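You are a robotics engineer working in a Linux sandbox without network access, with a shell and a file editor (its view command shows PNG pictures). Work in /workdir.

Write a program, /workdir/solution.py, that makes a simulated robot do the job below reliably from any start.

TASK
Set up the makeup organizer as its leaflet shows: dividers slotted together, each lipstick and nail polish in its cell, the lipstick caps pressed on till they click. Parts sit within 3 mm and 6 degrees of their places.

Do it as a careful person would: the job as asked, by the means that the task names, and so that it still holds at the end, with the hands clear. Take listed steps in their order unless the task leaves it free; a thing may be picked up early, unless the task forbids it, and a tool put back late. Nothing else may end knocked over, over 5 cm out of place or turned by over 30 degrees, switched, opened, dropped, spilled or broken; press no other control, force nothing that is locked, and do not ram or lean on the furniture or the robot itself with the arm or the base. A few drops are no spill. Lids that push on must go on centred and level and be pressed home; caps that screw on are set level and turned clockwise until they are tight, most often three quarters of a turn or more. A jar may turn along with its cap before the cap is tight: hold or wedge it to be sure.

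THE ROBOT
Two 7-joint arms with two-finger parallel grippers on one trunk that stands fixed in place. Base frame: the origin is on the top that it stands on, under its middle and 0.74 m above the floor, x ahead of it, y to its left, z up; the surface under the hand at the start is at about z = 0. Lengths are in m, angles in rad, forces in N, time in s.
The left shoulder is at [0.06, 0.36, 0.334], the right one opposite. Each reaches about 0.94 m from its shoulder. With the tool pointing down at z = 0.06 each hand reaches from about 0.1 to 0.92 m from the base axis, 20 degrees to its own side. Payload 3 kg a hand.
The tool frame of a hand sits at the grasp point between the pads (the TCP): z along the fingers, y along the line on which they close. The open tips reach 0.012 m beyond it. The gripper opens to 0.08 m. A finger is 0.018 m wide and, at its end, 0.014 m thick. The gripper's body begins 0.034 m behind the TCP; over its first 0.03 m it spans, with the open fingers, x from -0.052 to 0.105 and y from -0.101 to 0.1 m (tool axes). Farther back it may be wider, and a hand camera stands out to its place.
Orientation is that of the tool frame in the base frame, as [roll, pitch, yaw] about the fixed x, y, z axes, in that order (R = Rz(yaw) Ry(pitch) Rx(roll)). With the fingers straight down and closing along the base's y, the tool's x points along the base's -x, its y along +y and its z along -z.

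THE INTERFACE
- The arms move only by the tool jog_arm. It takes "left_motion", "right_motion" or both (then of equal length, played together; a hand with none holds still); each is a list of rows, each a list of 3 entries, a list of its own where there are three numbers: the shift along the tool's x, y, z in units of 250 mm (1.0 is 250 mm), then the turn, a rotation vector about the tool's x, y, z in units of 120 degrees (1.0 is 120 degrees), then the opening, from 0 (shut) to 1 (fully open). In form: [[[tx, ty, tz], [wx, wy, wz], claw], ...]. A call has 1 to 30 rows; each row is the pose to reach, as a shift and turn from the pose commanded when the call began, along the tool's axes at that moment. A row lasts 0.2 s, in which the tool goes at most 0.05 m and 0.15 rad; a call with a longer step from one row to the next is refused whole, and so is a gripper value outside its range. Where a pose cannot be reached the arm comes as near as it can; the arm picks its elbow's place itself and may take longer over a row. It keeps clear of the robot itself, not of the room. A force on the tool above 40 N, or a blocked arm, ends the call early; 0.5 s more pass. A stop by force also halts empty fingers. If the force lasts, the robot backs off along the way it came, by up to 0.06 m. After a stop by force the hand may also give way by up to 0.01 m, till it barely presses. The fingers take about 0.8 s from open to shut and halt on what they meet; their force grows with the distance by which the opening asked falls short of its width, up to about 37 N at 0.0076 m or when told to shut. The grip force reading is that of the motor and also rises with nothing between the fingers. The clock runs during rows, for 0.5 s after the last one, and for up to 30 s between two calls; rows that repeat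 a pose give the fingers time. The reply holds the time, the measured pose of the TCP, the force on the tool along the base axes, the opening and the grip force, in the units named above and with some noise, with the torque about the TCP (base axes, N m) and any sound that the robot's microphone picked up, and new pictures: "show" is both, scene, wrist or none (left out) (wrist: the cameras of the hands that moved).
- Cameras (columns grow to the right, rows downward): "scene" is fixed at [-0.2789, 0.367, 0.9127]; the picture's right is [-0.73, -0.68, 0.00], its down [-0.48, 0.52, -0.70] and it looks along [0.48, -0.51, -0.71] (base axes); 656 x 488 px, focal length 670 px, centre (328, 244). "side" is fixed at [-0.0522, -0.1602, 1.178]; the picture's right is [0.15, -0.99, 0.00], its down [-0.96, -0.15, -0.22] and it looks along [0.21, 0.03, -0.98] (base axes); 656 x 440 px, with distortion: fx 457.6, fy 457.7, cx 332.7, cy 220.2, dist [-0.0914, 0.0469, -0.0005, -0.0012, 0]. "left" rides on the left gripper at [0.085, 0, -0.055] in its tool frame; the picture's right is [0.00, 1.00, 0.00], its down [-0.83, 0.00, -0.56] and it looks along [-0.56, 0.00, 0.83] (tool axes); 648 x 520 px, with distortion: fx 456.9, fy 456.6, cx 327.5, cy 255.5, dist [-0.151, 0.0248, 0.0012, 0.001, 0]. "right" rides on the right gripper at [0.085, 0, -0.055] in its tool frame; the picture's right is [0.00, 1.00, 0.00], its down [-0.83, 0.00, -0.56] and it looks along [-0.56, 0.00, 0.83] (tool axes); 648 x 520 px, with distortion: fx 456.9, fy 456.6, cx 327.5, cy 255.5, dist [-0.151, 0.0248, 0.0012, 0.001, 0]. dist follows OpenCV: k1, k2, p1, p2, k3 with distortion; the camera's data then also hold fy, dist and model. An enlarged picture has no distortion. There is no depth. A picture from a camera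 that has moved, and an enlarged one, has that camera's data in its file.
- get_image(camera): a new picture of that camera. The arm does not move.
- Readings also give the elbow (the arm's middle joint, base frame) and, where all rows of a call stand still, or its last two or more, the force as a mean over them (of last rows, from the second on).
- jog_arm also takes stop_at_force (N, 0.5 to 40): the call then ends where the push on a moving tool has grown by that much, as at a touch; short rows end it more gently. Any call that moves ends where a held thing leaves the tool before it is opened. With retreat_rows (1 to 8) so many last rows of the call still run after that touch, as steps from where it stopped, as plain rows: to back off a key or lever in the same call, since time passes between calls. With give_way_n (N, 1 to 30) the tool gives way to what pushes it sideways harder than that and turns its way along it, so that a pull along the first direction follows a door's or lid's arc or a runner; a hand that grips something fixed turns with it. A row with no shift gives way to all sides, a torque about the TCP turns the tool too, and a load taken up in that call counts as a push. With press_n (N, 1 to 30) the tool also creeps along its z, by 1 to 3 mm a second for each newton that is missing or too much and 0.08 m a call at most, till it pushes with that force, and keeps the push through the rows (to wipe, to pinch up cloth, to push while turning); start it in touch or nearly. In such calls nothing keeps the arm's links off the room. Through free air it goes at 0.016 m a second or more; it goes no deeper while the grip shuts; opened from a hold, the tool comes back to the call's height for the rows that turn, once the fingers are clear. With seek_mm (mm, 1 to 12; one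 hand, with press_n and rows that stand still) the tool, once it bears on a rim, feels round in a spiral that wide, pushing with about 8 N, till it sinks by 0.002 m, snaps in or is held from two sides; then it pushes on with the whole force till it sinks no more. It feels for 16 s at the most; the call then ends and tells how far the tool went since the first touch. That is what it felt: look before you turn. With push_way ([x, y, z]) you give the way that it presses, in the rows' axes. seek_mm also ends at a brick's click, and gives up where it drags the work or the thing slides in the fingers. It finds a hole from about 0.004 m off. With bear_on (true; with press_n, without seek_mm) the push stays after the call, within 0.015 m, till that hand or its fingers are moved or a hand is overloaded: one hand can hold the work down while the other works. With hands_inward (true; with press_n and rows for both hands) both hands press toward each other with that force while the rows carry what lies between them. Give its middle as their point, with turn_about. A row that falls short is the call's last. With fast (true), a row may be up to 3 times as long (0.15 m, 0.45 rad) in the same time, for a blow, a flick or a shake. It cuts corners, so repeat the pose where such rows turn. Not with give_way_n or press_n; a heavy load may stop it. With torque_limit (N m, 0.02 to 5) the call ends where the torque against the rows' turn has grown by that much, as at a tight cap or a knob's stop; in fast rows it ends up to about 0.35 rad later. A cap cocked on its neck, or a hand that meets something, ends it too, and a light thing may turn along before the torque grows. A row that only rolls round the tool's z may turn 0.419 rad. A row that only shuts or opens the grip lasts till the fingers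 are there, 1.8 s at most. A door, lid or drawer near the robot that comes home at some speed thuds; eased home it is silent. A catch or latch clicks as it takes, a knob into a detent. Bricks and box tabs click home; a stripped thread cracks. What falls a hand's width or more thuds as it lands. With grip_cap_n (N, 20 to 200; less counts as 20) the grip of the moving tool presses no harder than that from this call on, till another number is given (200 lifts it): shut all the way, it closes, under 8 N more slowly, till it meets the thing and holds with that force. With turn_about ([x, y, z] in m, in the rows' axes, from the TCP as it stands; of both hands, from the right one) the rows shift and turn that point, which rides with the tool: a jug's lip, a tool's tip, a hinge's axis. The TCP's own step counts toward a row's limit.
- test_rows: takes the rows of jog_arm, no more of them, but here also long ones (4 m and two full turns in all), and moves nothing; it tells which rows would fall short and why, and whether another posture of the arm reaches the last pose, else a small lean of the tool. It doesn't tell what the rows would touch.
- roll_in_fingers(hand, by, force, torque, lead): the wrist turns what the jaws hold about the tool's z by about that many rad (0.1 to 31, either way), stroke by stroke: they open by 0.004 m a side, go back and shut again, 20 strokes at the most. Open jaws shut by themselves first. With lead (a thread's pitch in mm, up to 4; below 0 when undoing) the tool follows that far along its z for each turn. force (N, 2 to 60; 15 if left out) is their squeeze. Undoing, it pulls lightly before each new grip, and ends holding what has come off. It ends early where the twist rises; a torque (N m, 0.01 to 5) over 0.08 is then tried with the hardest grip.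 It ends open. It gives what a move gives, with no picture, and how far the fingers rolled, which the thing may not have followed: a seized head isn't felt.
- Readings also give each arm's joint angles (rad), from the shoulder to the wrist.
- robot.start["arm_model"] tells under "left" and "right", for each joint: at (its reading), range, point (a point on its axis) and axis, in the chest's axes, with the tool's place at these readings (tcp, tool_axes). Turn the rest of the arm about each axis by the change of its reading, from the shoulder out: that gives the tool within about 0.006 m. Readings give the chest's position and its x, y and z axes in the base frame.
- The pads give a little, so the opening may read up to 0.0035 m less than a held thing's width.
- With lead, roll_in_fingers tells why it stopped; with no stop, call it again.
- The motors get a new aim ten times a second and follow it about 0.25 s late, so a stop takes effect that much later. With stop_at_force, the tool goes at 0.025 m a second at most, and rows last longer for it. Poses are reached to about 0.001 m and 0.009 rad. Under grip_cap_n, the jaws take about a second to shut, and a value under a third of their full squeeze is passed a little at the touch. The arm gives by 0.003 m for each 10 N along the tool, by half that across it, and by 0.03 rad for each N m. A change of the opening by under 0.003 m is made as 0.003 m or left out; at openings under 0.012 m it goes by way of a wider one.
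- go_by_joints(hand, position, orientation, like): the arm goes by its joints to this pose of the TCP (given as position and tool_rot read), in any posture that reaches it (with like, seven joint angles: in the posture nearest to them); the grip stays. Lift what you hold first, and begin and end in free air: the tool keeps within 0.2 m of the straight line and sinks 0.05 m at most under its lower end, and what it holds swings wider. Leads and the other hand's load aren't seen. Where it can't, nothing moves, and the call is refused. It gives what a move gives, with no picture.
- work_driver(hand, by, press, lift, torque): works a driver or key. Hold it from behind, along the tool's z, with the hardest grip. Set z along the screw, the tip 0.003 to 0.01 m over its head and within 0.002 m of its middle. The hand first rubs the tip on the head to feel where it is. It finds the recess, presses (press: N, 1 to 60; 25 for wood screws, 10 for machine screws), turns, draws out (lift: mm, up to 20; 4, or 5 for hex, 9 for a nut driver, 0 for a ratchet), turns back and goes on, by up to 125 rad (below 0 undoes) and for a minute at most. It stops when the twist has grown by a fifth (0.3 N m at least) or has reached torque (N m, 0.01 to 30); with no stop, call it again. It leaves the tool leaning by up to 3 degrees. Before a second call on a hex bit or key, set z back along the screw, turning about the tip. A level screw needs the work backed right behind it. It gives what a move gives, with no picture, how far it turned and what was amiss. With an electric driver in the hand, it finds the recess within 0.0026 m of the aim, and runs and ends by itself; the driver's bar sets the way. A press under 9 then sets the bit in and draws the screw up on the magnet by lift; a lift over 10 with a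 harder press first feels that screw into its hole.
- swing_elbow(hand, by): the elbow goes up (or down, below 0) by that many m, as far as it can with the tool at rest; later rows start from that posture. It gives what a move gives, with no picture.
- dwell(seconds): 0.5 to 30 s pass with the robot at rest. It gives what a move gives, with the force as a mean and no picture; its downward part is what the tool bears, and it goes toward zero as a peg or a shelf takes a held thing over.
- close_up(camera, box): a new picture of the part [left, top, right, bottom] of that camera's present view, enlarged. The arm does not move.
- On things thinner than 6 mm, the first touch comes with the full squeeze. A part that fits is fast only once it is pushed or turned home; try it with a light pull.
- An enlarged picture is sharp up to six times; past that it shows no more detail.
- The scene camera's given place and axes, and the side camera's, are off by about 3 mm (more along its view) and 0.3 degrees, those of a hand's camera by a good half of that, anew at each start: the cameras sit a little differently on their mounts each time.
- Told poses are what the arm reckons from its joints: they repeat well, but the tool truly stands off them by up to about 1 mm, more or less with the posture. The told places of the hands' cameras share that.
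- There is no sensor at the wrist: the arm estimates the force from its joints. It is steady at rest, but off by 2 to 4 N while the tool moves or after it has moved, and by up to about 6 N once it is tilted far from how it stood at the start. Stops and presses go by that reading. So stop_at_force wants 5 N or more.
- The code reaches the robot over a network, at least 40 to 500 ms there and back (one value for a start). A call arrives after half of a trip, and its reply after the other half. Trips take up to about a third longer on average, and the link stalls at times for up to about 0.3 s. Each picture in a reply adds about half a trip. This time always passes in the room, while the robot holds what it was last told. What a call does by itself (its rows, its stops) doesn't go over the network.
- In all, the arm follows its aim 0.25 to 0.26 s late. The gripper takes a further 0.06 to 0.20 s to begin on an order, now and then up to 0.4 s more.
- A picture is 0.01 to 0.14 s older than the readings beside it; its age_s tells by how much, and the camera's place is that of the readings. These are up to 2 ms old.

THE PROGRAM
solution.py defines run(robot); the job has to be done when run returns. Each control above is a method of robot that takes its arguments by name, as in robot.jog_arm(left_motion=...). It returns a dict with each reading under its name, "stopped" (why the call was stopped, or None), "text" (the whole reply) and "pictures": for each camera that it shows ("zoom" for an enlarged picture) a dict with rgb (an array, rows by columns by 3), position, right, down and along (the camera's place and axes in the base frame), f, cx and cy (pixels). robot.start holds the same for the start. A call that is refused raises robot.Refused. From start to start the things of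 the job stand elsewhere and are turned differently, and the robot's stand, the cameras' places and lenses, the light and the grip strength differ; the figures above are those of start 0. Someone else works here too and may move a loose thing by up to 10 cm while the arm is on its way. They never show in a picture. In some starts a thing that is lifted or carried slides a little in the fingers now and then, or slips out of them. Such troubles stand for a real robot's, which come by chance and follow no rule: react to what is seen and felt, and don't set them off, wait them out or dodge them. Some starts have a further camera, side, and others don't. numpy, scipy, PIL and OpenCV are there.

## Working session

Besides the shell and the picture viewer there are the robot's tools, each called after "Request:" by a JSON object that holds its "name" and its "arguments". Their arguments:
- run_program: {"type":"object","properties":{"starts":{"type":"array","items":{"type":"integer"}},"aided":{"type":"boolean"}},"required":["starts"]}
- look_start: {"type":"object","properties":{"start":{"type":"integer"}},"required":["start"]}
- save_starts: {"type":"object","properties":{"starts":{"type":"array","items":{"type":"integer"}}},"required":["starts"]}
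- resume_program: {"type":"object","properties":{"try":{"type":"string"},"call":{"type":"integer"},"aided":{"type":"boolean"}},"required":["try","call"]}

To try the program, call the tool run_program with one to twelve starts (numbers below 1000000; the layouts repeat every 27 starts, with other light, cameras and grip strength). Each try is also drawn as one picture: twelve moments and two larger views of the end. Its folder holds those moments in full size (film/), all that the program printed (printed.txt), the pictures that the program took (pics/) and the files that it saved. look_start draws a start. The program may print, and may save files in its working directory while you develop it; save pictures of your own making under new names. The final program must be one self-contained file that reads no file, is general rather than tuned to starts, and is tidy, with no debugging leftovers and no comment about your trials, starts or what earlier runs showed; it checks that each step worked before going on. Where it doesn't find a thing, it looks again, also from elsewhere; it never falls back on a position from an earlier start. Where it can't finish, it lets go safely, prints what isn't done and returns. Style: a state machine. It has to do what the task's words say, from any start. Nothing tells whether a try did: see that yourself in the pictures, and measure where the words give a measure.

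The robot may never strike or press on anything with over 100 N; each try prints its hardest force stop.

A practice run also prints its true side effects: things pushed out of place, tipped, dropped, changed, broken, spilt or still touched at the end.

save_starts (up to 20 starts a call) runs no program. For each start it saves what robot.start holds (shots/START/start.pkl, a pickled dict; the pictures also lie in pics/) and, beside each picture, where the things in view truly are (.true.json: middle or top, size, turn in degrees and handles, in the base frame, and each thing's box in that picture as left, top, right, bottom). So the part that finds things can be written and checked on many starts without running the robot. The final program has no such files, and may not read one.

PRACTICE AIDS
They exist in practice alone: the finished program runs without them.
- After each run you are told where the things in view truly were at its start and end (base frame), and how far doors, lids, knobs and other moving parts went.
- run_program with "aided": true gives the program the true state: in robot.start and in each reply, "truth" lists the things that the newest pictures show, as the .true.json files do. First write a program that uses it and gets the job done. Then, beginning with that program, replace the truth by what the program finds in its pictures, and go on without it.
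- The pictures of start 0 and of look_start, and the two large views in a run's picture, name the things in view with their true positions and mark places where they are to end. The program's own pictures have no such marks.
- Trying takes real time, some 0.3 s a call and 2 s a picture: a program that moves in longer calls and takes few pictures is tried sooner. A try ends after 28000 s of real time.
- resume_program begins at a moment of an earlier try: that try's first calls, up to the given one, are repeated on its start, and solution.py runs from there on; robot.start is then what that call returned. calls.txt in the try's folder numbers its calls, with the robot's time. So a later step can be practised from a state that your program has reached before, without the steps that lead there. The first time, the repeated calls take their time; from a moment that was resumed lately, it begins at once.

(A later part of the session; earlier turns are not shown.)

Request:
{"name": "run_program", "arguments": {"starts": [24,25,26,31,32,33,34,35,36,37,38,40], "aided": true}}

```text
start 24: the program ran to its end; ended at 1753 s after 1003 calls; force stops 0; side effects: none; picture: runs/026_start24/film.png
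truly, at the start (base frame, m): makeup organizer middle [0.388, -0.139, 0.017], turned 5.0 degrees; long divider middle [0.408, 0.118, 0.022], turned -102.0 degrees; short divider middle [0.369, 0.126, 0.022], turned -102.0 degrees; short divider middle [0.329, 0.134, 0.022], turned -102.0 degrees; short divider middle [0.29, 0.142, 0.022], turned -102.0 degrees; red lipstick middle [0.162, -0.459, 0.033], turned 161.0 degrees; red nail polish middle [0.242, -0.048, 0.036], turned 35.0 degrees; pink lipstick middle [0.317, -0.489, 0.033], turned -145.0 degrees; pink nail polish middle [0.102, -0.153, 0.036], turned -40.0 degrees; orange lipstick middle [0.496, -0.333, 0.033], turned -85.0 degrees; orange nail polish middle [0.346, -0.012, 0.036], turned 40.0 degrees; purple lipstick middle [0.245, -0.176, 0.033], turned -58.0 degrees; purple nail polish middle [0.346, -0.324, 0.036], turned 166.0 degrees; lipstick cap middle [0.237, -0.4, 0.012], turned 161.0 degrees; lipstick cap middle [0.394, -0.459, 0.012], turned -178.0 degrees; lipstick cap middle [0.296, -0.405, 0.012], turned 132.0 degrees
truly, at the end (base frame, m): makeup organizer middle [0.389, -0.138, 0.017], turned 5.0 degrees; long divider middle [0.39, -0.143, 0.024], turned -175.0 degrees; short divider middle [0.429, -0.135, 0.024], turned 95.0 degrees; short divider middle [0.349, -0.142, 0.024], turned 96.0 degrees; short divider middle [0.389, -0.138, 0.024], turned 96.0 degrees; red lipstick middle [0.331, -0.164, 0.043], turned -164.0 degrees; red nail polish middle [0.328, -0.128, 0.046], turned -84.0 degrees; pink lipstick middle [0.371, -0.161, 0.043], turned -80.0 degrees; pink nail polish middle [0.368, -0.124, 0.046], turned -85.0 degrees; orange lipstick middle [0.41, -0.157, 0.043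], turned -50.0 degrees; orange nail polish middle [0.408, -0.121, 0.046], turned -85.0 degrees; purple lipstick middle [0.451, -0.153, 0.043], turned -112.0 degrees; purple nail polish middle [0.447, -0.117, 0.046], turned -173.0 degrees; lipstick cap middle [0.451, -0.153, 0.063], turned -154.0 degrees; lipstick cap middle [0.331, -0.164, 0.063], turned 82.0 degrees; lipstick cap middle [0.371, -0.161, 0.063], turned -35.0 degrees
setback: the short divider did not go in
setback: the place of the lipstick cap could not be seen
setback: the place of the lipstick cap could not be seen
setback: the place of the lipstick cap could not be seen
setback: the place of the lipstick cap could not be seen
setback: the place of the lipstick cap could not be seen
setback: the place of the lipstick cap could not be seen
setback: the place of the lipstick cap could not be seen
END t=1753 real=2503 setbacks=8

start 25: the program ran to its end; ended at 1598 s after 876 calls; force stops 0; side effects: none; picture: runs/026_start25/film.png
truly, at the start (base frame, m): makeup organizer middle [0.155, -0.125, 0.017], turned 116.0 degrees; long divider middle [0.492, 0.249, 0.022], turned -85.0 degrees; short divider middle [0.452, 0.246, 0.022], turned -85.0 degrees; short divider middle [0.412, 0.243, 0.022], turned -85.0 degrees; short divider middle [0.372, 0.239, 0.022], turned -85.0 degrees; red lipstick middle [0.465, -0.146, 0.033], turned 121.0 degrees; red nail polish middle [0.373, -0.043, 0.036], turned 6.0 degrees; pink lipstick middle [0.311, -0.052, 0.033], turned -36.0 degrees; pink nail polish middle [0.386, -0.112, 0.036], turned -118.0 degrees; orange lipstick middle [0.452, -0.227, 0.033], turned 58.0 degrees; orange nail polish middle [0.303, -0.19,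 0.036], turned 106.0 degrees; purple lipstick middle [0.453, -0.042, 0.033], turned 86.0 degrees; purple nail polish middle [0.367, -0.404, 0.036], turned 30.0 degrees; lipstick cap middle [0.191, 0.057, 0.012], turned -36.0 degrees; lipstick cap middle [0.531, -0.371, 0.012], turned 123.0 degrees; lipstick cap middle [0.173, -0.302, 0.012], turned -31.0 degrees
truly, at the end (base frame, m): makeup organizer middle [0.155, -0.126, 0.017], turned 116.0 degrees; long divider middle [0.158, -0.124, 0.024], turned 116.0 degrees; short divider middle [0.154, -0.126, 0.024], turned -154.0 degrees; short divider middle [0.172, -0.162, 0.024], turned -154.0 degrees; short divider middle [0.137, -0.09, 0.024], turned -154.0 degrees; red lipstick middle [0.199, -0.172, 0.043], turned -63.0 degrees; red nail polish middle [0.166, -0.187, 0.046], turned 116.0 degrees; pink lipstick middle [0.182, -0.135, 0.043], turned 126.0 degrees; pink nail polish middle [0.149, -0.151, 0.046], turned -154.0 degrees; orange lipstick middle [0.164, -0.098, 0.043], turned -33.0 degrees; orange nail polish middle [0.131, -0.114, 0.046], turned 116.0 degrees; purple lipstick middle [0.146, -0.063, 0.043], turned 53.0 degrees; purple nail polish middle [0.114, -0.079, 0.046], turned -63.0 degrees; lipstick cap middle [0.199, -0.172, 0.063], turned -38.0 degrees; lipstick cap middle [0.164, -0.098, 0.063], turned -49.0 degrees; lipstick cap middle [0.182, -0.135, 0.063], turned 106.0 degrees
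setback: the right arm found no way
setback: the right arm found no way
setback: the right arm found no way
END t=1598 real=2246 setbacks=3

start 26: the program ran to its end; ended at 1954 s after 840 calls; force stops 0; side effects: none; picture: runs/026_start26/film.png
truly, at the start (base frame, m): makeup organizer middle [0.348, -0.144, 0.017], turned -5.0 degrees; long divider middle [0.368, 0.16, 0.022], turned -99.0 degrees; short divider middle [0.329, 0.166, 0.022], turned -99.0 degrees; short divider middle [0.289, 0.173, 0.022], turned -99.0 degrees; short divider middle [0.25, 0.179, 0.022], turned -99.0 degrees; red lipstick middle [0.456, -0.431, 0.033], turned -133.0 degrees; red nail polish middle [0.294, -0.048, 0.036], turned -128.0 degrees; pink lipstick middle [0.292, -0.331, 0.033], turned 53.0 degrees; pink nail polish middle [0.412, -0.245, 0.036], turned 47.0 degrees; orange lipstick middle [0.374, -0.309, 0.033], turned -77.0 degrees; orange nail polish middle [0.443, -0.02, 0.036], turned -90.0 degrees; purple lipstick middle [0.072, -0.092, 0.033], turned 177.0 degrees; purple nail polish middle [0.329, -0.235, 0.036], turned -119.0 degrees; lipstick cap middle [0.151, -0.257, 0.012], turned -44.0 degrees; lipstick cap middle [0.228, -0.4, 0.012], turned -126.0 degrees; lipstick cap middle [0.584, -0.256, 0.012], turned -140.0 degrees
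truly, at the end (base frame, m): makeup organizer middle [0.28, -0.146, 0.017], turned -5.0 degrees; long divider middle [0.28, -0.15, 0.024], turned -5.0 degrees; short divider middle [0.24, -0.142, 0.024], turned 85.0 degrees; short divider middle [0.32, -0.149, 0.024], turned 84.0 degrees; short divider middle [0.28, -0.145, 0.024], turned 85.0 degrees; red lipstick middle [0.218, -0.16, 0.043], turned -109.0 degrees; red nail polish middle [0.222, -0.124, 0.046], turned 174.0 degrees; pink lipstick middle [0.258, -0.165, 0.043], turned 17.0 degrees; pink nail polish middle [0.261, -0.128, 0.046], turned 175.0 degrees; orange lipstick middle [0.297, -0.168, 0.043], turned 127.0 degrees; orange nail polish middle [0.301, -0.133, 0.046], turned -5.0 degrees; purple lipstick middle [0.339, -0.172, 0.043], turned -159.0 degrees; purple nail polish middle [0.341, -0.135, 0.046], turned -94.0 degrees; lipstick cap middle [0.297, -0.168, 0.063], turned 27.0 degrees; lipstick cap middle [0.339, -0.172, 0.063], turned 87.0 degrees; lipstick cap middle [0.218, -0.16, 0.063], turned 38.0 degrees
setback: the views of the tray disagree
setback: the hand met something above the lipstick cap
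END t=1954 real=2577 setbacks=2

start 31: the program ran to its end; ended at 1607 s after 937 calls; force stops 0; side effects: none; picture: runs/026_start31/film.png
truly, at the start (base frame, m): makeup organizer middle [0.385, -0.09, 0.017], turned 40.0 degrees; long divider middle [0.362, 0.104, 0.022], turned -115.0 degrees; short divider middle [0.326, 0.121, 0.022], turned -115.0 degrees; short divider middle [0.29, 0.138, 0.022], turned -115.0 degrees; short divider middle [0.253, 0.155, 0.022], turned -115.0 degrees; red lipstick middle [0.398, -0.319, 0.033], turned -154.0 degrees; red nail polish middle [0.496, -0.369, 0.036], turned -161.0 degrees; pink lipstick middle [0.146, 0.026, 0.033], turned 172.0 degrees; pink nail polish middle [0.193, -0.165, 0.036], turned -112.0 degrees; orange lipstick middle [0.296, -0.243, 0.033], turned -162.0 degrees; orange nail polish middle [0.312, -0.331, 0.036], turned -47.0 degrees; purple lipstick middle [0.513, -0.527, 0.033], turned 45.0 degrees; purple nail polish middle [0.377, -0.223, 0.036], turned 164.0 degrees; lipstick cap middle [0.24, -0.475, 0.012], turned -10.0 degrees; lipstick cap middle [0.244, -0.047, 0.012], turned -14.0 degrees; lipstick cap middle [0.459, -0.496, 0.012], turned 103.0 degrees
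truly, at the end (base frame, m): makeup organizer middle [0.384, -0.09, 0.017], turned 40.0 degrees; long divider middle [0.387, -0.094, 0.024], turned -140.0 degrees; short divider middle [0.415, -0.065, 0.024], turned 130.0 degrees; short divider middle [0.354, -0.116, 0.024], turned 130.0 degrees; short divider middle [0.385, -0.091, 0.024], turned 130.0 degrees; red lipstick middle [0.351, -0.145, 0.043], turned -69.0 degrees; red nail polish middle [0.329, -0.117, 0.046], turned -53.0 degrees; pink lipstick middle [0.382, -0.119, 0.043], turned -178.0 degrees; pink nail polish middle [0.36, -0.091, 0.046], turned 130.0 degrees; orange lipstick middle [0.413, -0.092, 0.043], turned 163.0 degrees; orange nail polish middle [0.39, -0.066, 0.046], turned -141.0 degrees; purple lipstick middle [0.442, -0.067, 0.043], turned 70.0 degrees; purple nail polish middle [0.42, -0.039, 0.046], turned 131.0 degrees; lipstick cap middle [0.382, -0.119, 0.063], turned 69.0 degrees; lipstick cap middle [0.442, -0.067, 0.063], turned -124.0 degrees; lipstick cap middle [0.413, -0.092, 0.063], turned -115.0 degrees
setback: the short divider did not go in
setback: the lipstick cap slipped out of the fingers
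setback: the place of the lipstick cap could not be seen
setback: the place of the lipstick cap could not be seen
setback: the place of the lipstick cap could not be seen
setback: the place of the lipstick cap could not be seen
setback: the place of the lipstick cap could not be seen
setback: the place of the lipstick cap could not be seen
setback: the place of the lipstick cap could not be seen
END t=1607 real=2318 setbacks=9

start 32: the program ran to its end; ended at 1277 s after 752 calls; force stops 0; side effects: none; picture: runs/026_start32/film.png
truly, at the start (base frame, m): makeup organizer middle [0.322, -0.127, 0.017], turned -85.0 degrees; long divider middle [0.376, 0.137, 0.022], turned -109.0 degrees; short divider middle [0.339, 0.15, 0.022], turned -109.0 degrees; short divider middle [0.301, 0.163, 0.022], turned -109.0 degrees; short divider middle [0.263, 0.176, 0.022], turned -109.0 degrees; red lipstick middle [0.197, -0.313, 0.033], turned -64.0 degrees; red nail polish middle [0.365, -0.416, 0.036], turned 146.0 degrees; pink lipstick middle [0.343, -0.264, 0.033], turned 93.0 degrees; pink nail polish middle [0.281, -0.37, 0.036], turned 97.0 degrees; orange lipstick middle [0.292, -0.279, 0.033], turned 97.0 degrees; orange nail polish middle [0.316, -0.474, 0.036], turned -19.0 degrees; purple lipstick middle [0.126, -0.073, 0.033], turned -126.0 degrees; purple nail polish middle [0.423, -0.483, 0.036], turned 58.0 degrees; lipstick cap middle [0.42, 0.015, 0.012], turned 54.0 degrees; lipstick cap middle [0.195, -0.15, 0.012], turned 89.0 degrees; lipstick cap middle [0.413, -0.238, 0.012], turned 127.0 degrees
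truly, at the end (base frame, m): makeup organizer middle [0.322, -0.127, 0.017], turned -85.0 degrees; long divider middle [0.318, -0.127, 0.024], turned 94.0 degrees; short divider middle [0.325, -0.167, 0.024], turned 5.0 degrees; short divider middle [0.319, -0.087, 0.024], turned 5.0 degrees; short divider middle [0.322, -0.127, 0.024], turned 5.0 degrees; red lipstick middle [0.298, -0.07, 0.043], turned -165.0 degrees; red nail polish middle [0.365, -0.416, 0.036], turned 146.0 degrees; pink lipstick middle [0.3, -0.108, 0.043], turned -22.0 degrees; pink nail polish middle [0.281, -0.37, 0.036], turned 97.0 degrees; orange lipstick middle [0.303, -0.149, 0.043], turned -33.0 degrees; orange nail polish middle [0.316, -0.474, 0.036], turned -19.0 degrees; purple lipstick middle [0.306, -0.187, 0.043], turned -31.0 degrees; purple nail polish middle [0.423, -0.483, 0.036], turned 58.0 degrees; lipstick cap middle [0.3, -0.108, 0.063], turned -24.0 degrees; lipstick cap middle [0.195, -0.15, 0.012], turned 89.0 degrees; lipstick cap middle [0.298, -0.07, 0.063], turned 20.0 degrees
setback: the place of the lipstick cap could not be seen
setback: the place of the lipstick cap could not be seen
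setback: the place of the lipstick cap could not be seen
setback: the place of the lipstick cap could not be seen
setback: the place of the lipstick cap could not be seen
setback: the place of the lipstick cap could not be seen
setback: the place of the lipstick cap could not be seen
setback: the place of the lipstick cap could not be seen
setback: the place of the lipstick cap could not be seen
setback: the place of the lipstick cap could not be seen
setback: the place of the lipstick cap could not be seen
setback: the place of the lipstick cap could not be seen
setback: the place of the lipstick cap could not be seen
not done: cap of the orange lipstick
not done: cap of the purple lipstick
not done: red nail polish
not done: pink nail polish
not done: orange nail polish
not done: purple nail polish
END t=1277 real=1976 setbacks=13

start 33: the program ran to its end; ended at 1641 s after 878 calls; force stops 0; side effects: none; picture: runs/026_start33/film.png
truly, at the start (base frame, m): makeup organizer middle [0.364, -0.065, 0.017], turned -83.0 degrees; long divider middle [0.456, 0.097, 0.022], turned -91.0 degrees; short divider middle [0.416, 0.098, 0.022], turned -91.0 degrees; short divider middle [0.376, 0.098, 0.022], turned -91.0 degrees; short divider middle [0.336, 0.099, 0.022], turned -91.0 degrees; red lipstick middle [0.148, -0.481, 0.033], turned 47.0 degrees; red nail polish middle [0.327, -0.273, 0.036], turned -64.0 degrees; pink lipstick middle [0.261, 0.043, 0.033], turned 77.0 degrees; pink nail polish middle [0.41, -0.442, 0.036], turned -79.0 degrees; orange lipstick middle [0.394, -0.514, 0.033], turned -35.0 degrees; orange nail polish middle [0.2, -0.121, 0.036], turned 27.0 degrees; purple lipstick middle [0.33, -0.195,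 0.033], turned -40.0 degrees; purple nail polish middle [0.271, -0.503, 0.036], turned -78.0 degrees; lipstick cap middle [0.203, -0.465, 0.012], turned -68.0 degrees; lipstick cap middle [0.403, -0.375, 0.012], turned 150.0 degrees; lipstick cap middle [0.252, -0.298, 0.012], turned 147.0 degrees
truly, at the end (base frame, m): makeup organizer middle [0.364, -0.066, 0.017], turned -83.0 degrees; long divider middle [0.36, -0.066, 0.024], turned -83.0 degrees; short divider middle [0.363, -0.066, 0.024], turned 7.0 degrees; short divider middle [0.359, -0.026, 0.024], turned 7.0 degrees; short divider middle [0.369, -0.105, 0.024], turned 7.0 degrees; red lipstick middle [0.337, -0.008, 0.043], turned 158.0 degrees; red nail polish middle [0.372, -0.005, 0.046], turned 7.0 degrees; pink lipstick middle [0.342, -0.049, 0.043], turned 83.0 degrees; pink nail polish middle [0.378, -0.045, 0.046], turned 6.0 degrees; orange lipstick middle [0.346, -0.089, 0.043], turned 92.0 degrees; orange nail polish middle [0.383, -0.083, 0.046], turned 97.0 degrees; purple lipstick middle [0.352, -0.129, 0.043], turned 71.0 degrees; purple nail polish middle [0.386, -0.123, 0.046], turned -83.0 degrees; lipstick cap middle [0.352, -0.129, 0.063], turned -55.0 degrees; lipstick cap middle [0.337, -0.008, 0.063], turned 52.0 degrees; lipstick cap middle [0.342, -0.049, 0.063], turned -132.0 degrees
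setback: the lipstick cap did not go in
setback: the lipstick cap did not go in
END t=1640 real=2195 setbacks=2

start 34: the program ran to its end; ended at 1669 s after 922 calls; force stops 0; side effects: none; picture: runs/026_start34/film.png
truly, at the start (base frame, m): makeup organizer middle [0.317, -0.011, 0.017], turned 178.0 degrees; long divider middle [0.388, 0.14, 0.022], turned -113.0 degrees; short divider middle [0.352, 0.156, 0.022], turned -113.0 degrees; short divider middle [0.315, 0.171, 0.022], turned -113.0 degrees; short divider middle [0.278, 0.187, 0.022], turned -113.0 degrees; red lipstick middle [0.398, -0.319, 0.033], turned 140.0 degrees; red nail polish middle [0.386, -0.444, 0.036], turned -109.0 degrees; pink lipstick middle [0.233, -0.167, 0.033], turned 152.0 degrees; pink nail polish middle [0.238, -0.48, 0.036], turned -5.0 degrees; orange lipstick middle [0.178, -0.202, 0.033], turned -28.0 degrees; orange nail polish middle [0.357, -0.105, 0.036], turned -75.0 degrees; purple lipstick middle [0.294, -0.339, 0.033], turned -125.0 degrees; purple nail polish middle [0.365, -0.232, 0.036], turned 38.0 degrees; lipstick cap middle [0.311, 0.069, 0.012], turned 161.0 degrees; lipstick cap middle [0.336, -0.531, 0.012], turned -63.0 degrees; lipstick cap middle [0.266, -0.106, 0.012], turned 132.0 degrees
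truly, at the end (base frame, m): makeup organizer middle [0.316, -0.011, 0.017], turned 178.0 degrees; long divider middle [0.316, -0.007, 0.024], turned 178.0 degrees; short divider middle [0.276, -0.01, 0.024], turned -92.0 degrees; short divider middle [0.316, -0.011, 0.024], turned -92.0 degrees; short divider middle [0.356, -0.012, 0.024], turned -92.0 degrees; red lipstick middle [0.378, 0.007, 0.043], turned 48.0 degrees; red nail polish middle [0.375, -0.03, 0.046], turned -3.0 degrees; pink lipstick middle [0.336, 0.008, 0.043], turned 120.0 degrees; pink nail polish middle [0.335, -0.028, 0.046], turned -92.0 degrees; orange lipstick middle [0.298, 0.009, 0.043], turned -120.0 degrees; orange nail polish middle [0.295, -0.027, 0.046], turned -2.0 degrees; purple lipstick middle [0.258, 0.01, 0.043], turned 142.0 degrees; purple nail polish middle [0.256, -0.024, 0.046], turned -2.0 degrees; lipstick cap middle [0.258, 0.01, 0.063], turned 139.0 degrees; lipstick cap middle [0.336, 0.008, 0.063], turned 28.0 degrees; lipstick cap middle [0.298, 0.009, 0.063], turned -19.0 degrees
setback: the short divider did not go in
setback: the short divider did not go in
setback: the place of the lipstick cap could not be seen
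setback: the place of the lipstick cap could not be seen
setback: the place of the lipstick cap could not be seen
setback: the place of the lipstick cap could not be seen
setback: the place of the lipstick cap could not be seen
setback: the place of the lipstick cap could not be seen
setback: the place of the lipstick cap could not be seen
END t=1669 real=2359 setbacks=9

start 35: the program ran to its end; ended at 1109 s after 643 calls; force stops 0; side effects: none; picture: runs/026_start35/film.png
truly, at the start (base frame, m): makeup organizer middle [0.283, 0.03, 0.017], turned -86.0 degrees; long divider middle [0.419, 0.204, 0.022], turned -82.0 degrees; short divider middle [0.379, 0.199, 0.022], turned -82.0 degrees; short divider middle [0.34, 0.193, 0.022], turned -82.0 degrees; short divider middle [0.3, 0.188, 0.022], turned -82.0 degrees; red lipstick middle [0.269, -0.342, 0.033], turned -158.0 degrees; red nail polish middle [0.458, 0.054, 0.036], turned -58.0 degrees; pink lipstick middle [0.459, -0.055, 0.033], turned 87.0 degrees; pink nail polish middle [0.257, -0.16, 0.036], turned -97.0 degrees; orange lipstick middle [0.21, -0.325, 0.033], turned -20.0 degrees; orange nail polish middle [0.387, -0.241, 0.036], turned -76.0 degrees; purple lipstick middle [0.392, 0.071, 0.033], turned 91.0 degrees; purple nail polish middle [0.355, -0.332, 0.036], turned -39.0 degrees; lipstick cap middle [0.209, -0.105, 0.012], turned 94.0 degrees; lipstick cap middle [0.386, -0.004, 0.012], turned -147.0 degrees; lipstick cap middle [0.361, -0.43, 0.012], turned 114.0 degrees
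truly, at the end (base frame, m): makeup organizer middle [0.283, 0.03, 0.017], turned -86.0 degrees; long divider middle [0.279, 0.03, 0.024], turned -87.0 degrees; short divider middle [0.28, 0.07, 0.024], turned 3.0 degrees; short divider middle [0.286, -0.01, 0.024], turned 3.0 degrees; short divider middle [0.283, 0.03, 0.024], turned 4.0 degrees; red lipstick middle [0.26, 0.087, 0.043], turned 115.0 degrees; red nail polish middle [0.458, 0.054, 0.036], turned -58.0 degrees; pink lipstick middle [0.262, 0.048, 0.043], turned 135.0 degrees; pink nail polish middle [0.257, -0.16, 0.036], turned -97.0 degrees; orange lipstick middle [0.265, 0.008, 0.043], turned -122.0 degrees; orange nail polish middle [0.387, -0.241, 0.036], turned -76.0 degrees; purple lipstick middle [0.267, -0.032, 0.043], turned -11.0 degrees; purple nail polish middle [0.355, -0.332, 0.036], turned -39.0 degrees; lipstick cap middle [0.209, -0.105, 0.012], turned 94.0 degrees; lipstick cap middle [0.386, -0.004, 0.012], turned -147.0 degrees; lipstick cap middle [0.424, -0.125, 0.012], turned 135.0 degrees
setback: the short divider did not go in
setback: the short divider did not go in
setback: things near the purple lipstick have moved
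setback: the place of the lipstick cap could not be seen
setback: the place of the lipstick cap could not be seen
setback: the place of the lipstick cap could not be seen
setback: the place of the lipstick cap could not be seen
setback: the place of the lipstick cap could not be seen
setback: the place of the lipstick cap could not be seen
setback: the place of the lipstick cap could not be seen
setback: the place of the lipstick cap could not be seen
setback: the place of the lipstick cap could not be seen
setback: the place of the lipstick cap could not be seen
setback: the place of the lipstick cap could not be seen
setback: the place of the lipstick cap could not be seen
setback: the place of the lipstick cap could not be seen
not done: cap of the red lipstick
not done: cap of the pink lipstick
not done: cap of the orange lipstick
not done: cap of the purple lipstick
not done: red nail polish
not done: pink nail polish
not done: orange nail polish
not done: purple nail polish
END t=1108 real=1676 setbacks=16

start 36: the program ran to its end; ended at 1618 s after 895 calls; force stops 0; side effects: none; picture: runs/026_start36/film.png
truly, at the start (base frame, m): makeup organizer middle [0.288, -0.089, 0.017], turned 48.0 degrees; long divider middle [0.38, 0.177, 0.022], turned -60.0 degrees; short divider middle [0.345, 0.158, 0.022], turned -60.0 degrees; short divider middle [0.31, 0.138, 0.022], turned -60.0 degrees; short divider middle [0.276, 0.118, 0.022], turned -60.0 degrees; red lipstick middle [0.529, -0.388, 0.033], turned -83.0 degrees; red nail polish middle [0.45, -0.038, 0.036], turned -5.0 degrees; pink lipstick middle [0.46, -0.12, 0.033], turned 175.0 degrees; pink nail polish middle [0.352, -0.317, 0.036], turned -147.0 degrees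; orange lipstick middle [0.328, -0.573, 0.033], turned -131.0 degrees; orange nail polish middle [0.353, -0.427, 0.036], turned 9.0 degrees; purple lipstick middle [0.248, -0.38, 0.033], turned 143.0 degrees; purple nail polish middle [0.144, -0.138, 0.036], turned 114.0 degrees; lipstick cap middle [0.233, -0.545, 0.012], turned -163.0 degrees; lipstick cap middle [0.295, -0.431, 0.012], turned 173.0 degrees; lipstick cap middle [0.226, -0.302, 0.012], turned -168.0 degrees
truly, at the end (base frame, m): makeup organizer middle [0.287, -0.089, 0.017], turned 48.0 degrees; long divider middle [0.291, -0.092, 0.024], turned -132.0 degrees; short divider middle [0.288, -0.089, 0.024], turned 138.0 degrees; short divider middle [0.261, -0.119, 0.024], turned 138.0 degrees; short divider middle [0.314, -0.059, 0.024], turned 138.0 degrees; red lipstick middle [0.262, -0.147, 0.043], turned 69.0 degrees; red nail polish middle [0.236, -0.123, 0.046], turned -132.0 degrees; pink lipstick middle [0.289, -0.117, 0.043], turned -1.0 degrees; pink nail polish middle [0.263, -0.094, 0.046], turned -42.0 degrees; orange lipstick middle [0.316, -0.088, 0.043], turned -53.0 degrees; orange nail polish middle [0.289, -0.064, 0.046], turned 139.0 degrees; purple lipstick middle [0.343, -0.058, 0.043], turned 176.0 degrees; purple nail polish middle [0.316, -0.034, 0.046], turned 47.0 degrees; lipstick cap middle [0.289, -0.117, 0.063], turned 19.0 degrees; lipstick cap middle [0.343, -0.058, 0.063], turned 61.0 degrees; lipstick cap middle [0.316, -0.088, 0.063], turned 66.0 degrees
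setback: the red lipstick slipped out of the fingers
setback: the lipstick cap did not go in
setback: the lipstick cap did not go in
END t=1618 real=2254 setbacks=3

start 37: the program ran to its end; ended at 1312 s after 817 calls; force stops 0; side effects: none; picture: runs/026_start37/film.png
truly, at the start (base frame, m): makeup organizer middle [0.337, 0.002, 0.017], turned -89.0 degrees; long divider middle [0.499, 0.233, 0.022], turned -113.0 degrees; short divider middle [0.462, 0.248, 0.022], turned -113.0 degrees; short divider middle [0.425, 0.264, 0.022], turned -113.0 degrees; short divider middle [0.389, 0.279, 0.022], turned -113.0 degrees; red lipstick middle [0.219, -0.333, 0.033], turned 70.0 degrees; red nail polish middle [0.271, 0.161, 0.036], turned -38.0 degrees; pink lipstick middle [0.385, -0.194, 0.033], turned -153.0 degrees; pink nail polish middle [0.277, -0.163, 0.036], turned 3.0 degrees; orange lipstick middle [0.179, -0.09, 0.033], turned 157.0 degrees; orange nail polish middle [0.208, 0.058, 0.036], turned -131.0 degrees; purple lipstick middle [0.403, -0.261, 0.033], turned -9.0 degrees; purple nail polish middle [0.292, -0.263, 0.036], turned -21.0 degrees; lipstick cap middle [0.23, -0.034, 0.012], turned 17.0 degrees; lipstick cap middle [0.428, -0.102, 0.012], turned 28.0 degrees; lipstick cap middle [0.161, -0.147, 0.012], turned 153.0 degrees
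truly, at the end (base frame, m): makeup organizer middle [0.337, 0.002, 0.017], turned -89.0 degrees; long divider middle [0.499, 0.233, 0.022], turned -113.0 degrees; short divider middle [0.462, 0.248, 0.022], turned -113.0 degrees; short divider middle [0.425, 0.264, 0.022], turned -113.0 degrees; short divider middle [0.389, 0.279, 0.022], turned -113.0 degrees; red lipstick middle [0.219, -0.333, 0.033], turned 70.0 degrees; red nail polish middle [0.271, 0.161, 0.036], turned -38.0 degrees; pink lipstick middle [0.385, -0.194, 0.033], turned -153.0 degrees; pink nail polish middle [0.277, -0.163, 0.036], turned 3.0 degrees; orange lipstick middle [0.179, -0.09, 0.033], turned 157.0 degrees; orange nail polish middle [0.208, 0.058, 0.036], turned -131.0 degrees; purple lipstick middle [0.403, -0.261, 0.033], turned -9.0 degrees; purple nail polish middle [0.292, -0.263, 0.036], turned -21.0 degrees; lipstick cap middle [0.23, -0.034, 0.012], turned 17.0 degrees; lipstick cap middle [0.428, -0.102, 0.012], turned 28.0 degrees; lipstick cap middle [0.161, -0.147, 0.012], turned 153.0 degrees
setback: the long divider is not where it was
setback: not found: long divider
setback: not found: long divider
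setback: not found: long divider
setback: not found: long divider
setback: not found: long divider
setback: not found: long divider
setback: not found: long divider
setback: not found: long divider
setback: not found: long divider
setback: not found: long divider
setback: not found: long divider
setback: not found: long divider
setback: not found: long divider
not done: long divider
not done: short divider
not done: short divider
not done: short divider
not done: red lipstick
not done: pink lipstick
not done: orange lipstick
not done: purple lipstick
not done: cap of the red lipstick
not done: cap of the pink lipstick
not done: cap of the orange lipstick
not done: cap of the purple lipstick
not done: red nail polish
not done: pink nail polish
not done: orange nail polish
not done: purple nail polish
END t=1311 real=1280 setbacks=14

start 38: the program ran to its end; ended at 1461 s after 876 calls; force stops 0; side effects: none; picture: runs/026_start38/film.png
truly, at the start (base frame, m): makeup organizer middle [0.254, -0.073, 0.017], turned -69.0 degrees; long divider middle [0.319, 0.138, 0.022], turned -96.0 degrees; short divider middle [0.279, 0.143, 0.022], turned -96.0 degrees; short divider middle [0.24, 0.147, 0.022], turned -96.0 degrees; short divider middle [0.2, 0.152, 0.022], turned -96.0 degrees; red lipstick middle [0.24, -0.426, 0.033], turned 122.0 degrees; red nail polish middle [0.461, -0.066, 0.036], turned -43.0 degrees; pink lipstick middle [0.39, -0.359, 0.033], turned 82.0 degrees; pink nail polish middle [0.177, -0.246, 0.036], turned -139.0 degrees; orange lipstick middle [0.296, -0.25, 0.033], turned -39.0 degrees; orange nail polish middle [0.448, -0.372, 0.036], turned 25.0 degrees; purple lipstick middle [0.328, -0.386,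 0.033], turned -20.0 degrees; purple nail polish middle [0.533, -0.478, 0.036], turned 146.0 degrees; lipstick cap middle [0.35, -0.508, 0.012], turned 158.0 degrees; lipstick cap middle [0.379, -0.249, 0.012], turned 4.0 degrees; lipstick cap middle [0.385, -0.035, 0.012], turned 98.0 degrees
truly, at the end (base frame, m): makeup organizer middle [0.255, -0.074, 0.017], turned -69.0 degrees; long divider middle [0.251, -0.076, 0.024], turned -69.0 degrees; short divider middle [0.269, -0.112, 0.024], turned 21.0 degrees; short divider middle [0.255, -0.074, 0.024], turned 21.0 degrees; short divider middle [0.241, -0.037, 0.024], turned 21.0 degrees; red lipstick middle [0.215, -0.024, 0.043], turned -98.0 degrees; red nail polish middle [0.461, -0.066, 0.036], turned -43.0 degrees; pink lipstick middle [0.23, -0.063, 0.043], turned 178.0 degrees; pink nail polish middle [0.177, -0.246, 0.036], turned -139.0 degrees; orange lipstick middle [0.244, -0.102, 0.043], turned 177.0 degrees; orange nail polish middle [0.448, -0.372, 0.036], turned 25.0 degrees; purple lipstick middle [0.257, -0.138, 0.043], turned -103.0 degrees; purple nail polish middle [0.533, -0.478, 0.036], turned 146.0 degrees; lipstick cap middle [0.354, -0.251, 0.012], turned 18.0 degrees; lipstick cap middle [0.215, -0.024, 0.063], turned 68.0 degrees; lipstick cap middle [0.23, -0.063, 0.063], turned -38.0 degrees
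setback: the short divider did not go in
setback: things near the lipstick cap have moved
setback: the lipstick cap did not go in
setback: the lipstick cap did not go in
setback: the lipstick cap did not go in
setback: the lipstick cap did not go in
setback: the place of the lipstick cap could not be seen
setback: the place of the lipstick cap could not be seen
setback: the place of the lipstick cap could not be seen
setback: the place of the lipstick cap could not be seen
setback: the place of the lipstick cap could not be seen
setback: the place of the lipstick cap could not be seen
setback: the place of the lipstick cap could not be seen
setback: the place of the lipstick cap could not be seen
setback: the place of the lipstick cap could not be seen
setback: the place of the lipstick cap could not be seen
setback: the place of the lipstick cap could not be seen
setback: the place of the lipstick cap could not be seen
setback: the place of the lipstick cap could not be seen
not done: cap of the purple lipstick
not done: red nail polish
not done: pink nail polish
not done: orange nail polish
not done: purple nail polish
END t=1461 real=2094 setbacks=19

start 40: the program ran to its end; ended at 566 s after 282 calls; force stops 0; side effects: none; picture: runs/026_start40/film.png
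truly, at the start (base frame, m): makeup organizer middle [0.195, -0.051, 0.017], turned -173.0 degrees; long divider middle [0.315, 0.135, 0.022], turned -68.0 degrees; short divider middle [0.278, 0.12, 0.022], turned -68.0 degrees; short divider middle [0.241, 0.105, 0.022], turned -68.0 degrees; short divider middle [0.204, 0.09, 0.022], turned -68.0 degrees; red lipstick middle [0.354, -0.189, 0.033], turned -75.0 degrees; red nail polish middle [0.359, -0.022, 0.036], turned -3.0 degrees; pink lipstick middle [0.578, -0.461, 0.033], turned -103.0 degrees; pink nail polish middle [0.316, -0.301, 0.036], turned 108.0 degrees; orange lipstick middle [0.385, -0.095, 0.033], turned 17.0 degrees; orange nail polish middle [0.479, -0.378, 0.036], turned -141.0 degrees; purple lipstick middle [0.423, -0.232, 0.033], turned 154.0 degrees; purple nail polish middle [0.277, -0.229, 0.036], turned -104.0 degrees; lipstick cap middle [0.443, -0.545, 0.012], turned 115.0 degrees; lipstick cap middle [0.328, -0.456, 0.012], turned 14.0 degrees; lipstick cap middle [0.457, -0.012, 0.012], turned -161.0 degrees
truly, at the end (base frame, m): makeup organizer middle [0.195, -0.051, 0.017], turned -173.0 degrees; long divider middle [0.195, -0.047, 0.024], turned 7.0 degrees; short divider middle [0.196, -0.051, 0.024], turned -83.0 degrees; short divider middle [0.235, -0.046, 0.024], turned -83.0 degrees; short divider middle [0.156, -0.056, 0.024], turned -83.0 degrees; red lipstick middle [0.252, -0.023, 0.043], turned -23.0 degrees; red nail polish middle [0.359, -0.022, 0.036], turned -3.0 degrees; pink lipstick middle [0.577, -0.46, 0.033], turned -103.0 degrees; pink nail polish middle [0.316, -0.301, 0.036], turned 108.0 degrees; orange lipstick middle [0.385, -0.095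, 0.033], turned 17.0 degrees; orange nail polish middle [0.479, -0.378, 0.036], turned -141.0 degrees; purple lipstick middle [0.423, -0.232, 0.033], turned 154.0 degrees; purple nail polish middle [0.277, -0.229, 0.036], turned -104.0 degrees; lipstick cap middle [0.443, -0.545, 0.012], turned 115.0 degrees; lipstick cap middle [0.328, -0.456, 0.012], turned 14.0 degrees; lipstick cap middle [0.457, -0.012, 0.012], turned -161.0 degrees
setback: no way to put down the pink lipstick
setback: not found: leaflet
setback: not found: leaflet
setback: not found: leaflet
setback: not found: leaflet
setback: not found: leaflet
setback: not found: leaflet
setback: not found: leaflet
setback: not found: leaflet
setback: not found: leaflet
setback: not found: leaflet
setback: not found: leaflet
setback: not found: leaflet
setback: not found: leaflet
not done: pink lipstick
not done: orange lipstick
not done: purple lipstick
not done: cap of the red lipstick
not done: cap of the pink lipstick
not done: cap of the orange lipstick
not done: cap of the purple lipstick
not done: red nail polish
not done: pink nail polish
not done: orange nail polish
not done: purple nail polish
END t=566 real=816 setbacks=14
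```

```bash
cd /workdir/dev; ./sm 026_ 1100 | sed 's/!!place of the cap could not be seen/UNSEEN/g'
```

```text
== 026_start24 ; #67 long L0|in 0.2; #105 short R0|in -0.3; #150 short R0|in 21.5!|slip(0.5,-0.6,0.46)|in 0.9; #207 short R0|in 0.4; #247 red lip R52|in 0.3; #279 pink lip R25|in 0.4; #311 orange lip R0|in 0.0; #341 purple lip L0|in 0.0; #401 cap R34|slip(-2.1,1.3,0.01)|UNSEEN x7|SD494 cap R56; #503 cap R12|in 10.2|pr0.0; #560 cap R46|SD584 cap R46; #593 cap L46|in 10.7|pr0.5; #652 cap R25|SD676 cap R25; #685 cap R34|SD706 cap R56; #715 cap R12|in 10.1|pr0.3; #764 cap R38|slip(-1.4,-1.4,-0.00)|SD784 cap R38; #793 cap L52|in 9.6|pr0.2; #853 red pol L0|in 0.3; #884 pink pol L0|in 0.3; #917 orange pol L0|in 0.4; #948 purple pol L0|in 0.4|END t=1753 real=2503 setbacks=8
== 026_start25 ; #78 long L0|in -0.1; #115 short L0|in -0.2; #149 short L0|in -0.1; #183 short L0|in 3.9; #219 red lip L0|in 0.0; #251 pink lip L0|in -0.2; #283 orange lip L0|slip(-0.3,2.3,-0.22)|in 0.1; #315 purple lip L12|in 0.8; #366 cap L46|slip(-1.6,-1.0,-2.95)|in 10.4|pr0.2; #421 cap R52|REF|miss|REF|miss|REF|miss|!!right arm found no way; #439 cap R52|REF|miss|REF x2|miss|REF|miss|!!right arm found no way; #451 cap R52|REF|miss|REF|miss|REF|miss|!!right arm found no way; #464 cap R52|in 9.9|pr0.7; #518 cap R12|SD540 cap R12; #549 cap L46|in 10.2|pr-0.2; #604 pink pol L0|SD622 pink pol L0; #631 cap R12|SD651 cap R0; #660 cap L38|slip(-1.2,2.5,-0.26)|in 10.2|pr-0.0; #718 red pol L12|in -0.1; #749 pink pol L0|in -0.0; #781 orange pol L0|in -0.2; #813 purple pol L12|REF|miss|in 0.3|END t=1598 real=2246 setbacks=3
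== 026_start26 LOST tray|FOUND tray [280.1 -147.5 17.5] up [ 0.001 -0.001  1.   ]  [0.1 -1.5 0.5] 0/0|!!views of the tray disagree; #93 long L12|in 0.2; #130 short R12|in 0.4; #174 short L0|in 0.2; #211 short R0|in 0.5; #256 cap R12|!!hand met something above the cap; #269 cap L34|SD293 cap L34; #302 red lip R38|in -0.0; #337 pink lip L25|in 0.5; #373 orange lip L0|in -0.3; #405 purple lip L25|in 0.2; #458 cap R46|in 9.9|pr0.1; #515 cap R46|slip(1.1,1.1,-2.95)|in 9.8|pr0.3; #571 cap L38|slip(-0.2,0.1,-2.62)|in 10.3|pr0.3; #621 cap R46|SD642 cap R0; #651 cap R46|in 10.2|pr0.2; #705 red pol L0|in 0.4; #735 pink pol L0|in 0.1; #768 orange pol L0|in -0.0; #798 purple pol L0|in 0.0|END t=1954 real=2577 setbacks=2
== 026_start31 ; #76 long R0|in -0.1; #122 short R0|in 11.9!|in 0.4; #175 short R0|slip(-0.2,-0.4,-0.27)|in 0.1; #214 short R0|in -0.5; #253 red lip L0|in 0.2; #289 pink lip R25|in 0.5; #324 orange lip L0|in 0.1; #360 purple lip R0|in -0.0; #417 cap R46|in 9.6|pr0.0; #469 cap R46|in 10.2|pr-0.0; #519 cap R38|LOST cap|!!cap slipped out of the fingers|SEARCH #537 [942s]|FOUND cap [445.9 -504.7 12.0] up [-1. -0.  0.]  [-0.1 0.3 -0.0] 90/90; #543 cap R34|UNSEEN x7|SD646 cap R56; #655 cap R12|in 10.2|pr0.4; #703 cap L12|SD724 cap L12; #733 cap R46|in 9.7|pr-0.2; #785 red pol R0|in -0.1; #818 pink pol L0|in 0.4; #853 orange pol L12|in 0.7; #886 purple pol L0|in 0.4|END t=1607 real=2318 setbacks=9
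== 026_start32 ; #69 long L0|slip(0.6,-0.6,0.11)|in 0.4; #105 short R0|in -0.1; #149 short R0|in -0.0; #193 short L0|in -0.2; #227 red lip L34|in 0.3; #261 pink lip L0|in 0.3; #293 orange lip L12|in 0.3; #324 purple lip L12|in 0.1; #370 cap L12|SD393 cap L12; #402 cap R34|UNSEEN x7|SD501 cap R56; #510 cap L12|in 10.3|pr-0.0; #562 cap L12|SD579 cap L12; #588 cap L38|in 10.0|pr-0.6; #640 cap L0|SD658 cap L0; #667 cap L34|slip(-5.0,3.6,-0.01)|UNSEEN x6|SD743 cap L56|not done: cap of the orange lip|not done: cap of the purple lip|not done: red pol|not done: pink pol|not done: orange pol|not done: purple pol|END t=1277 real=1976 setbacks=13
== 026_start33 ; #80 long R0|slip(0.5,-0.9,-0.01)|in 0.9; #126 short L0|in -0.5; #159 short L0|in -0.2; #192 short L0|in 0.0; #226 red lip R52|in -0.0; #261 pink lip R0|in 0.2; #293 orange lip R12|in 0.2; #326 purple lip L0|in -0.5; #383 cap R38|in 10.3|pr-0.1; #437 cap L12|SD461 cap L0; #470 cap L38|slip(1.0,0.8,-0.11)|in 10.0|pr0.1; #527 cap L25|SD550 cap L25; #559 cap L46|slip(-2.0,1.1,0.08)|in 20.2!|in 20.3!|slip(1.7,-1.0,-3.28)|in 9.4|pr-0.0; #637 cap R12|SD663 cap R12; #672 cap L38|in 9.8|pr0.0; #727 red pol L0|in 0.1; #759 pink pol R12|in -0.2; #792 orange pol L0|in -0.0; #827 purple pol R38|in 0.1|END t=1640 real=2195 setbacks=2
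== 026_start34 ; #73 long R0|in 0.2; #113 short R0|in 0.1; #147 short R0|slip(0.4,-0.2,-0.37)|in 24.7!|in 0.5; #198 short R0|in 22.0!|slip(0.3,-0.3,-0.50)|in 0.6; #255 red lip L0|in -0.3; #288 pink lip L0|in 0.1; #319 orange lip L12|in 0.1; #350 purple lip L12|in -0.1; #405 cap R46|in 10.4|pr0.3; #460 cap R46|in 10.0|pr0.5; #512 cap L12|SD532 cap L12; #541 cap L46|in 9.8|pr-0.0; #593 cap R25|SD613 cap R0; #622 cap L34|slip(-1.8,2.1,-0.01)|UNSEEN x7|SD710 cap L56; #719 cap R0|in 10.4|pr-0.1; #773 red pol R12|in 0.2; #805 pink pol R38|in 0.3; #839 orange pol L0|in 0.6; #875 purple pol L0|in -0.2|END t=1669 real=2359 setbacks=9
== 026_start35 ; #82 long R0|slip(0.1,-0.6,0.04)|in 0.5; #123 short R0|in 11.8!|in 20.5!|in 0.2; #184 short R0|in 0.5; #219 short R0|in 0.3; #253 red lip L25|in -0.0; #292 pink lip R0|in 0.2; #326 orange lip L39|in 0.5; #366 purple lip R0|LOST purple lip|FOUND purple lip [391.0 71.1 32.2] up [0.    0.001 1.   ]  [-1.0 0.1 -0.8] 0/0|!!things near the purple lip have moved; #378 purple lip R0|in 0.2; #431 cap R34|UNSEEN x7|SD534 cap R34; #543 cap R34|UNSEEN|slip(-2.0,1.0,0.01)|UNSEEN x5|SD630 cap R34|not done: cap of the red lip|not done: cap of the pink lip|not done: cap of the orange lip|not done: cap of the purple lip|not done: red pol|not done: pink pol|not done: orange pol|not done: purple pol|END t=1108 real=1676 setbacks=16
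== 026_start36 ; #80 long R12|in 0.4; #127 short L0|in 1.1; #162 short L0|in -0.0; #196 short R0|in -0.1; #240 red lip R25|LOST red lip|!!red lip slipped out of the fingers|SEARCH #256 [453s]|FOUND red lip [529.7 -387.5 32.4] up [-0.  0.  1.]  [-0.3 0.5 -0.6] 0/0; #259 red lip R25|in 0.3; #292 pink lip L0|in 0.0; #329 orange lip R12|in -0.4; #363 purple lip R46|in -0.1; #416 cap R46|in 9.7|pr-0.2; #474 cap R52|in 10.0|pr0.4; #533 cap L25|SD557 cap L25; #566 cap R38|in 18.1!|in 19.6!|in 10.0|pr0.3; #648 cap R0|SD672 cap R0; #681 cap L38|in 10.0|pr0.0; #739 red pol L0|in -0.2; #770 pink pol L0|in 0.9; #805 orange pol R25|in 0.1; #840 purple pol L0|in 0.3|END t=1618 real=2254 setbacks=3
== 026_start37 ; #74 long R0|LOST long|!!long is not where it was|SEARCH #83 [145s]|!!not found: long|SEARCH #157 [275s]|!!not found: long|SEARCH #209 [354s]|!!not found: long|SEARCH #260 [432s]|!!not found: long|SEARCH #312 [503s]|!!not found: long|SEARCH #364 [584s]|!!not found: long|SEARCH #425 [680s]|!!not found: long|SEARCH #478 [765s]|!!not found: long|SEARCH #531 [845s]|!!not found: long|SEARCH #581 [918s]|!!not found: long|SEARCH #641 [1017s]|!!not found: long|SEARCH #693 [1102s]|!!not found: long|SEARCH #758 [1217s]|!!not found: long|not done: long|not done: short x3|not done: red lip|not done: pink lip|not done: orange lip|not done: purple lip|not done: cap of the red lip|not done: cap of the pink lip|not done: cap of the orange lip|not done: cap of the purple lip|not done: red pol|not done: pink pol|not done: orange pol|not done: purple pol|END t=1311 real=1280 setbacks=14
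== 026_start38 ; #70 long R12|in -0.1; #117 short R0|slip(0.5,-0.7,0.42)|in 21.7!|slip(0.4,-0.4,0.32)|slip(-0.4,-1.0,-1.45)|in 1.2; #175 short R0|in 0.4; #220 short R12|slip(0.1,1.4,-2.84)|in 0.9; #264 red lip R60|in 0.3; #299 pink lip R12|in 0.1; #331 orange lip L0|in 0.5; #368 purple lip L25|in 2.1; #419 cap R34|LOST tray|LOST cap|FOUND cap [297.6 -439.8 11.5] up [-1.     0.    -0.001]  [-52.4 68.2 -0.5] 90/90|!!things near the cap have moved|SEARCH #434 [793s]|FOUND tray [255.3 -74.2 16.4] up [-0.     0.003  1.   ]  [0.3 -0.2 -0.6] 0/0; #446 cap R38|in 10.2|pr0.2; #496 cap R46|slip(1.1,1.6,-0.13)|in 18.7!|in 18.8!|in 18.1!|in 19.9!|in 10.1|pr0.0; #597 cap R34|slip(-2.4,0.9,0.05)|UNSEEN x7|SD693 cap R34; #702 cap R46|in 9.8|pr0.0; #775 cap R34|slip(-2.0,0.7,0.05)|UNSEEN x6|SD865 cap R34|slip(2.0,-0.9,-0.02)|not done: cap of the purple lip|not done: red pol|not done: pink pol|not done: orange pol|not done: purple pol|END t=1461 real=2094 setbacks=19
== 026_start40 ; #62 long R0|slip(0.1,0.3,2.54)|in 0.6; #103 short L12|in -0.1; #140 short L12|in 0.1; #173 short L12|in 0.6; #206 red lip L0|in -0.3; #238 pink lip R34|LOST leaflet|!!no way to put down the pink lip|SEARCH #261 [505s]|!!not found: leaflet|SEARCH #263 [510s]|!!not found: leaflet|SEARCH #265 [514s]|!!not found: leaflet|SEARCH #265 [514s]|!!not found: leaflet|SEARCH #265 [514s]|!!not found: leaflet|SEARCH #265 [514s]|!!not found: leaflet|SEARCH #265 [514s]|!!not found: leaflet|SEARCH #265 [514s]|!!not found: leaflet|SEARCH #265 [514s]|!!not found: leaflet|SEARCH #265 [514s]|!!not found: leaflet|SEARCH #265 [514s]|!!not found: leaflet|SEARCH #265 [514s]|!!not found: leaflet|SEARCH #265 [514s]|!!not found: leaflet|not done: pink lip|not done: orange lip|not done: purple lip|not done: cap of the red lip|not done: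 cap of the pink lip|not done: cap of the orange lip|not done: cap of the purple lip|not done: red pol|not done: pink pol|not done: orange pol|not done: purple pol|END t=566 real=816 setbacks=14
```

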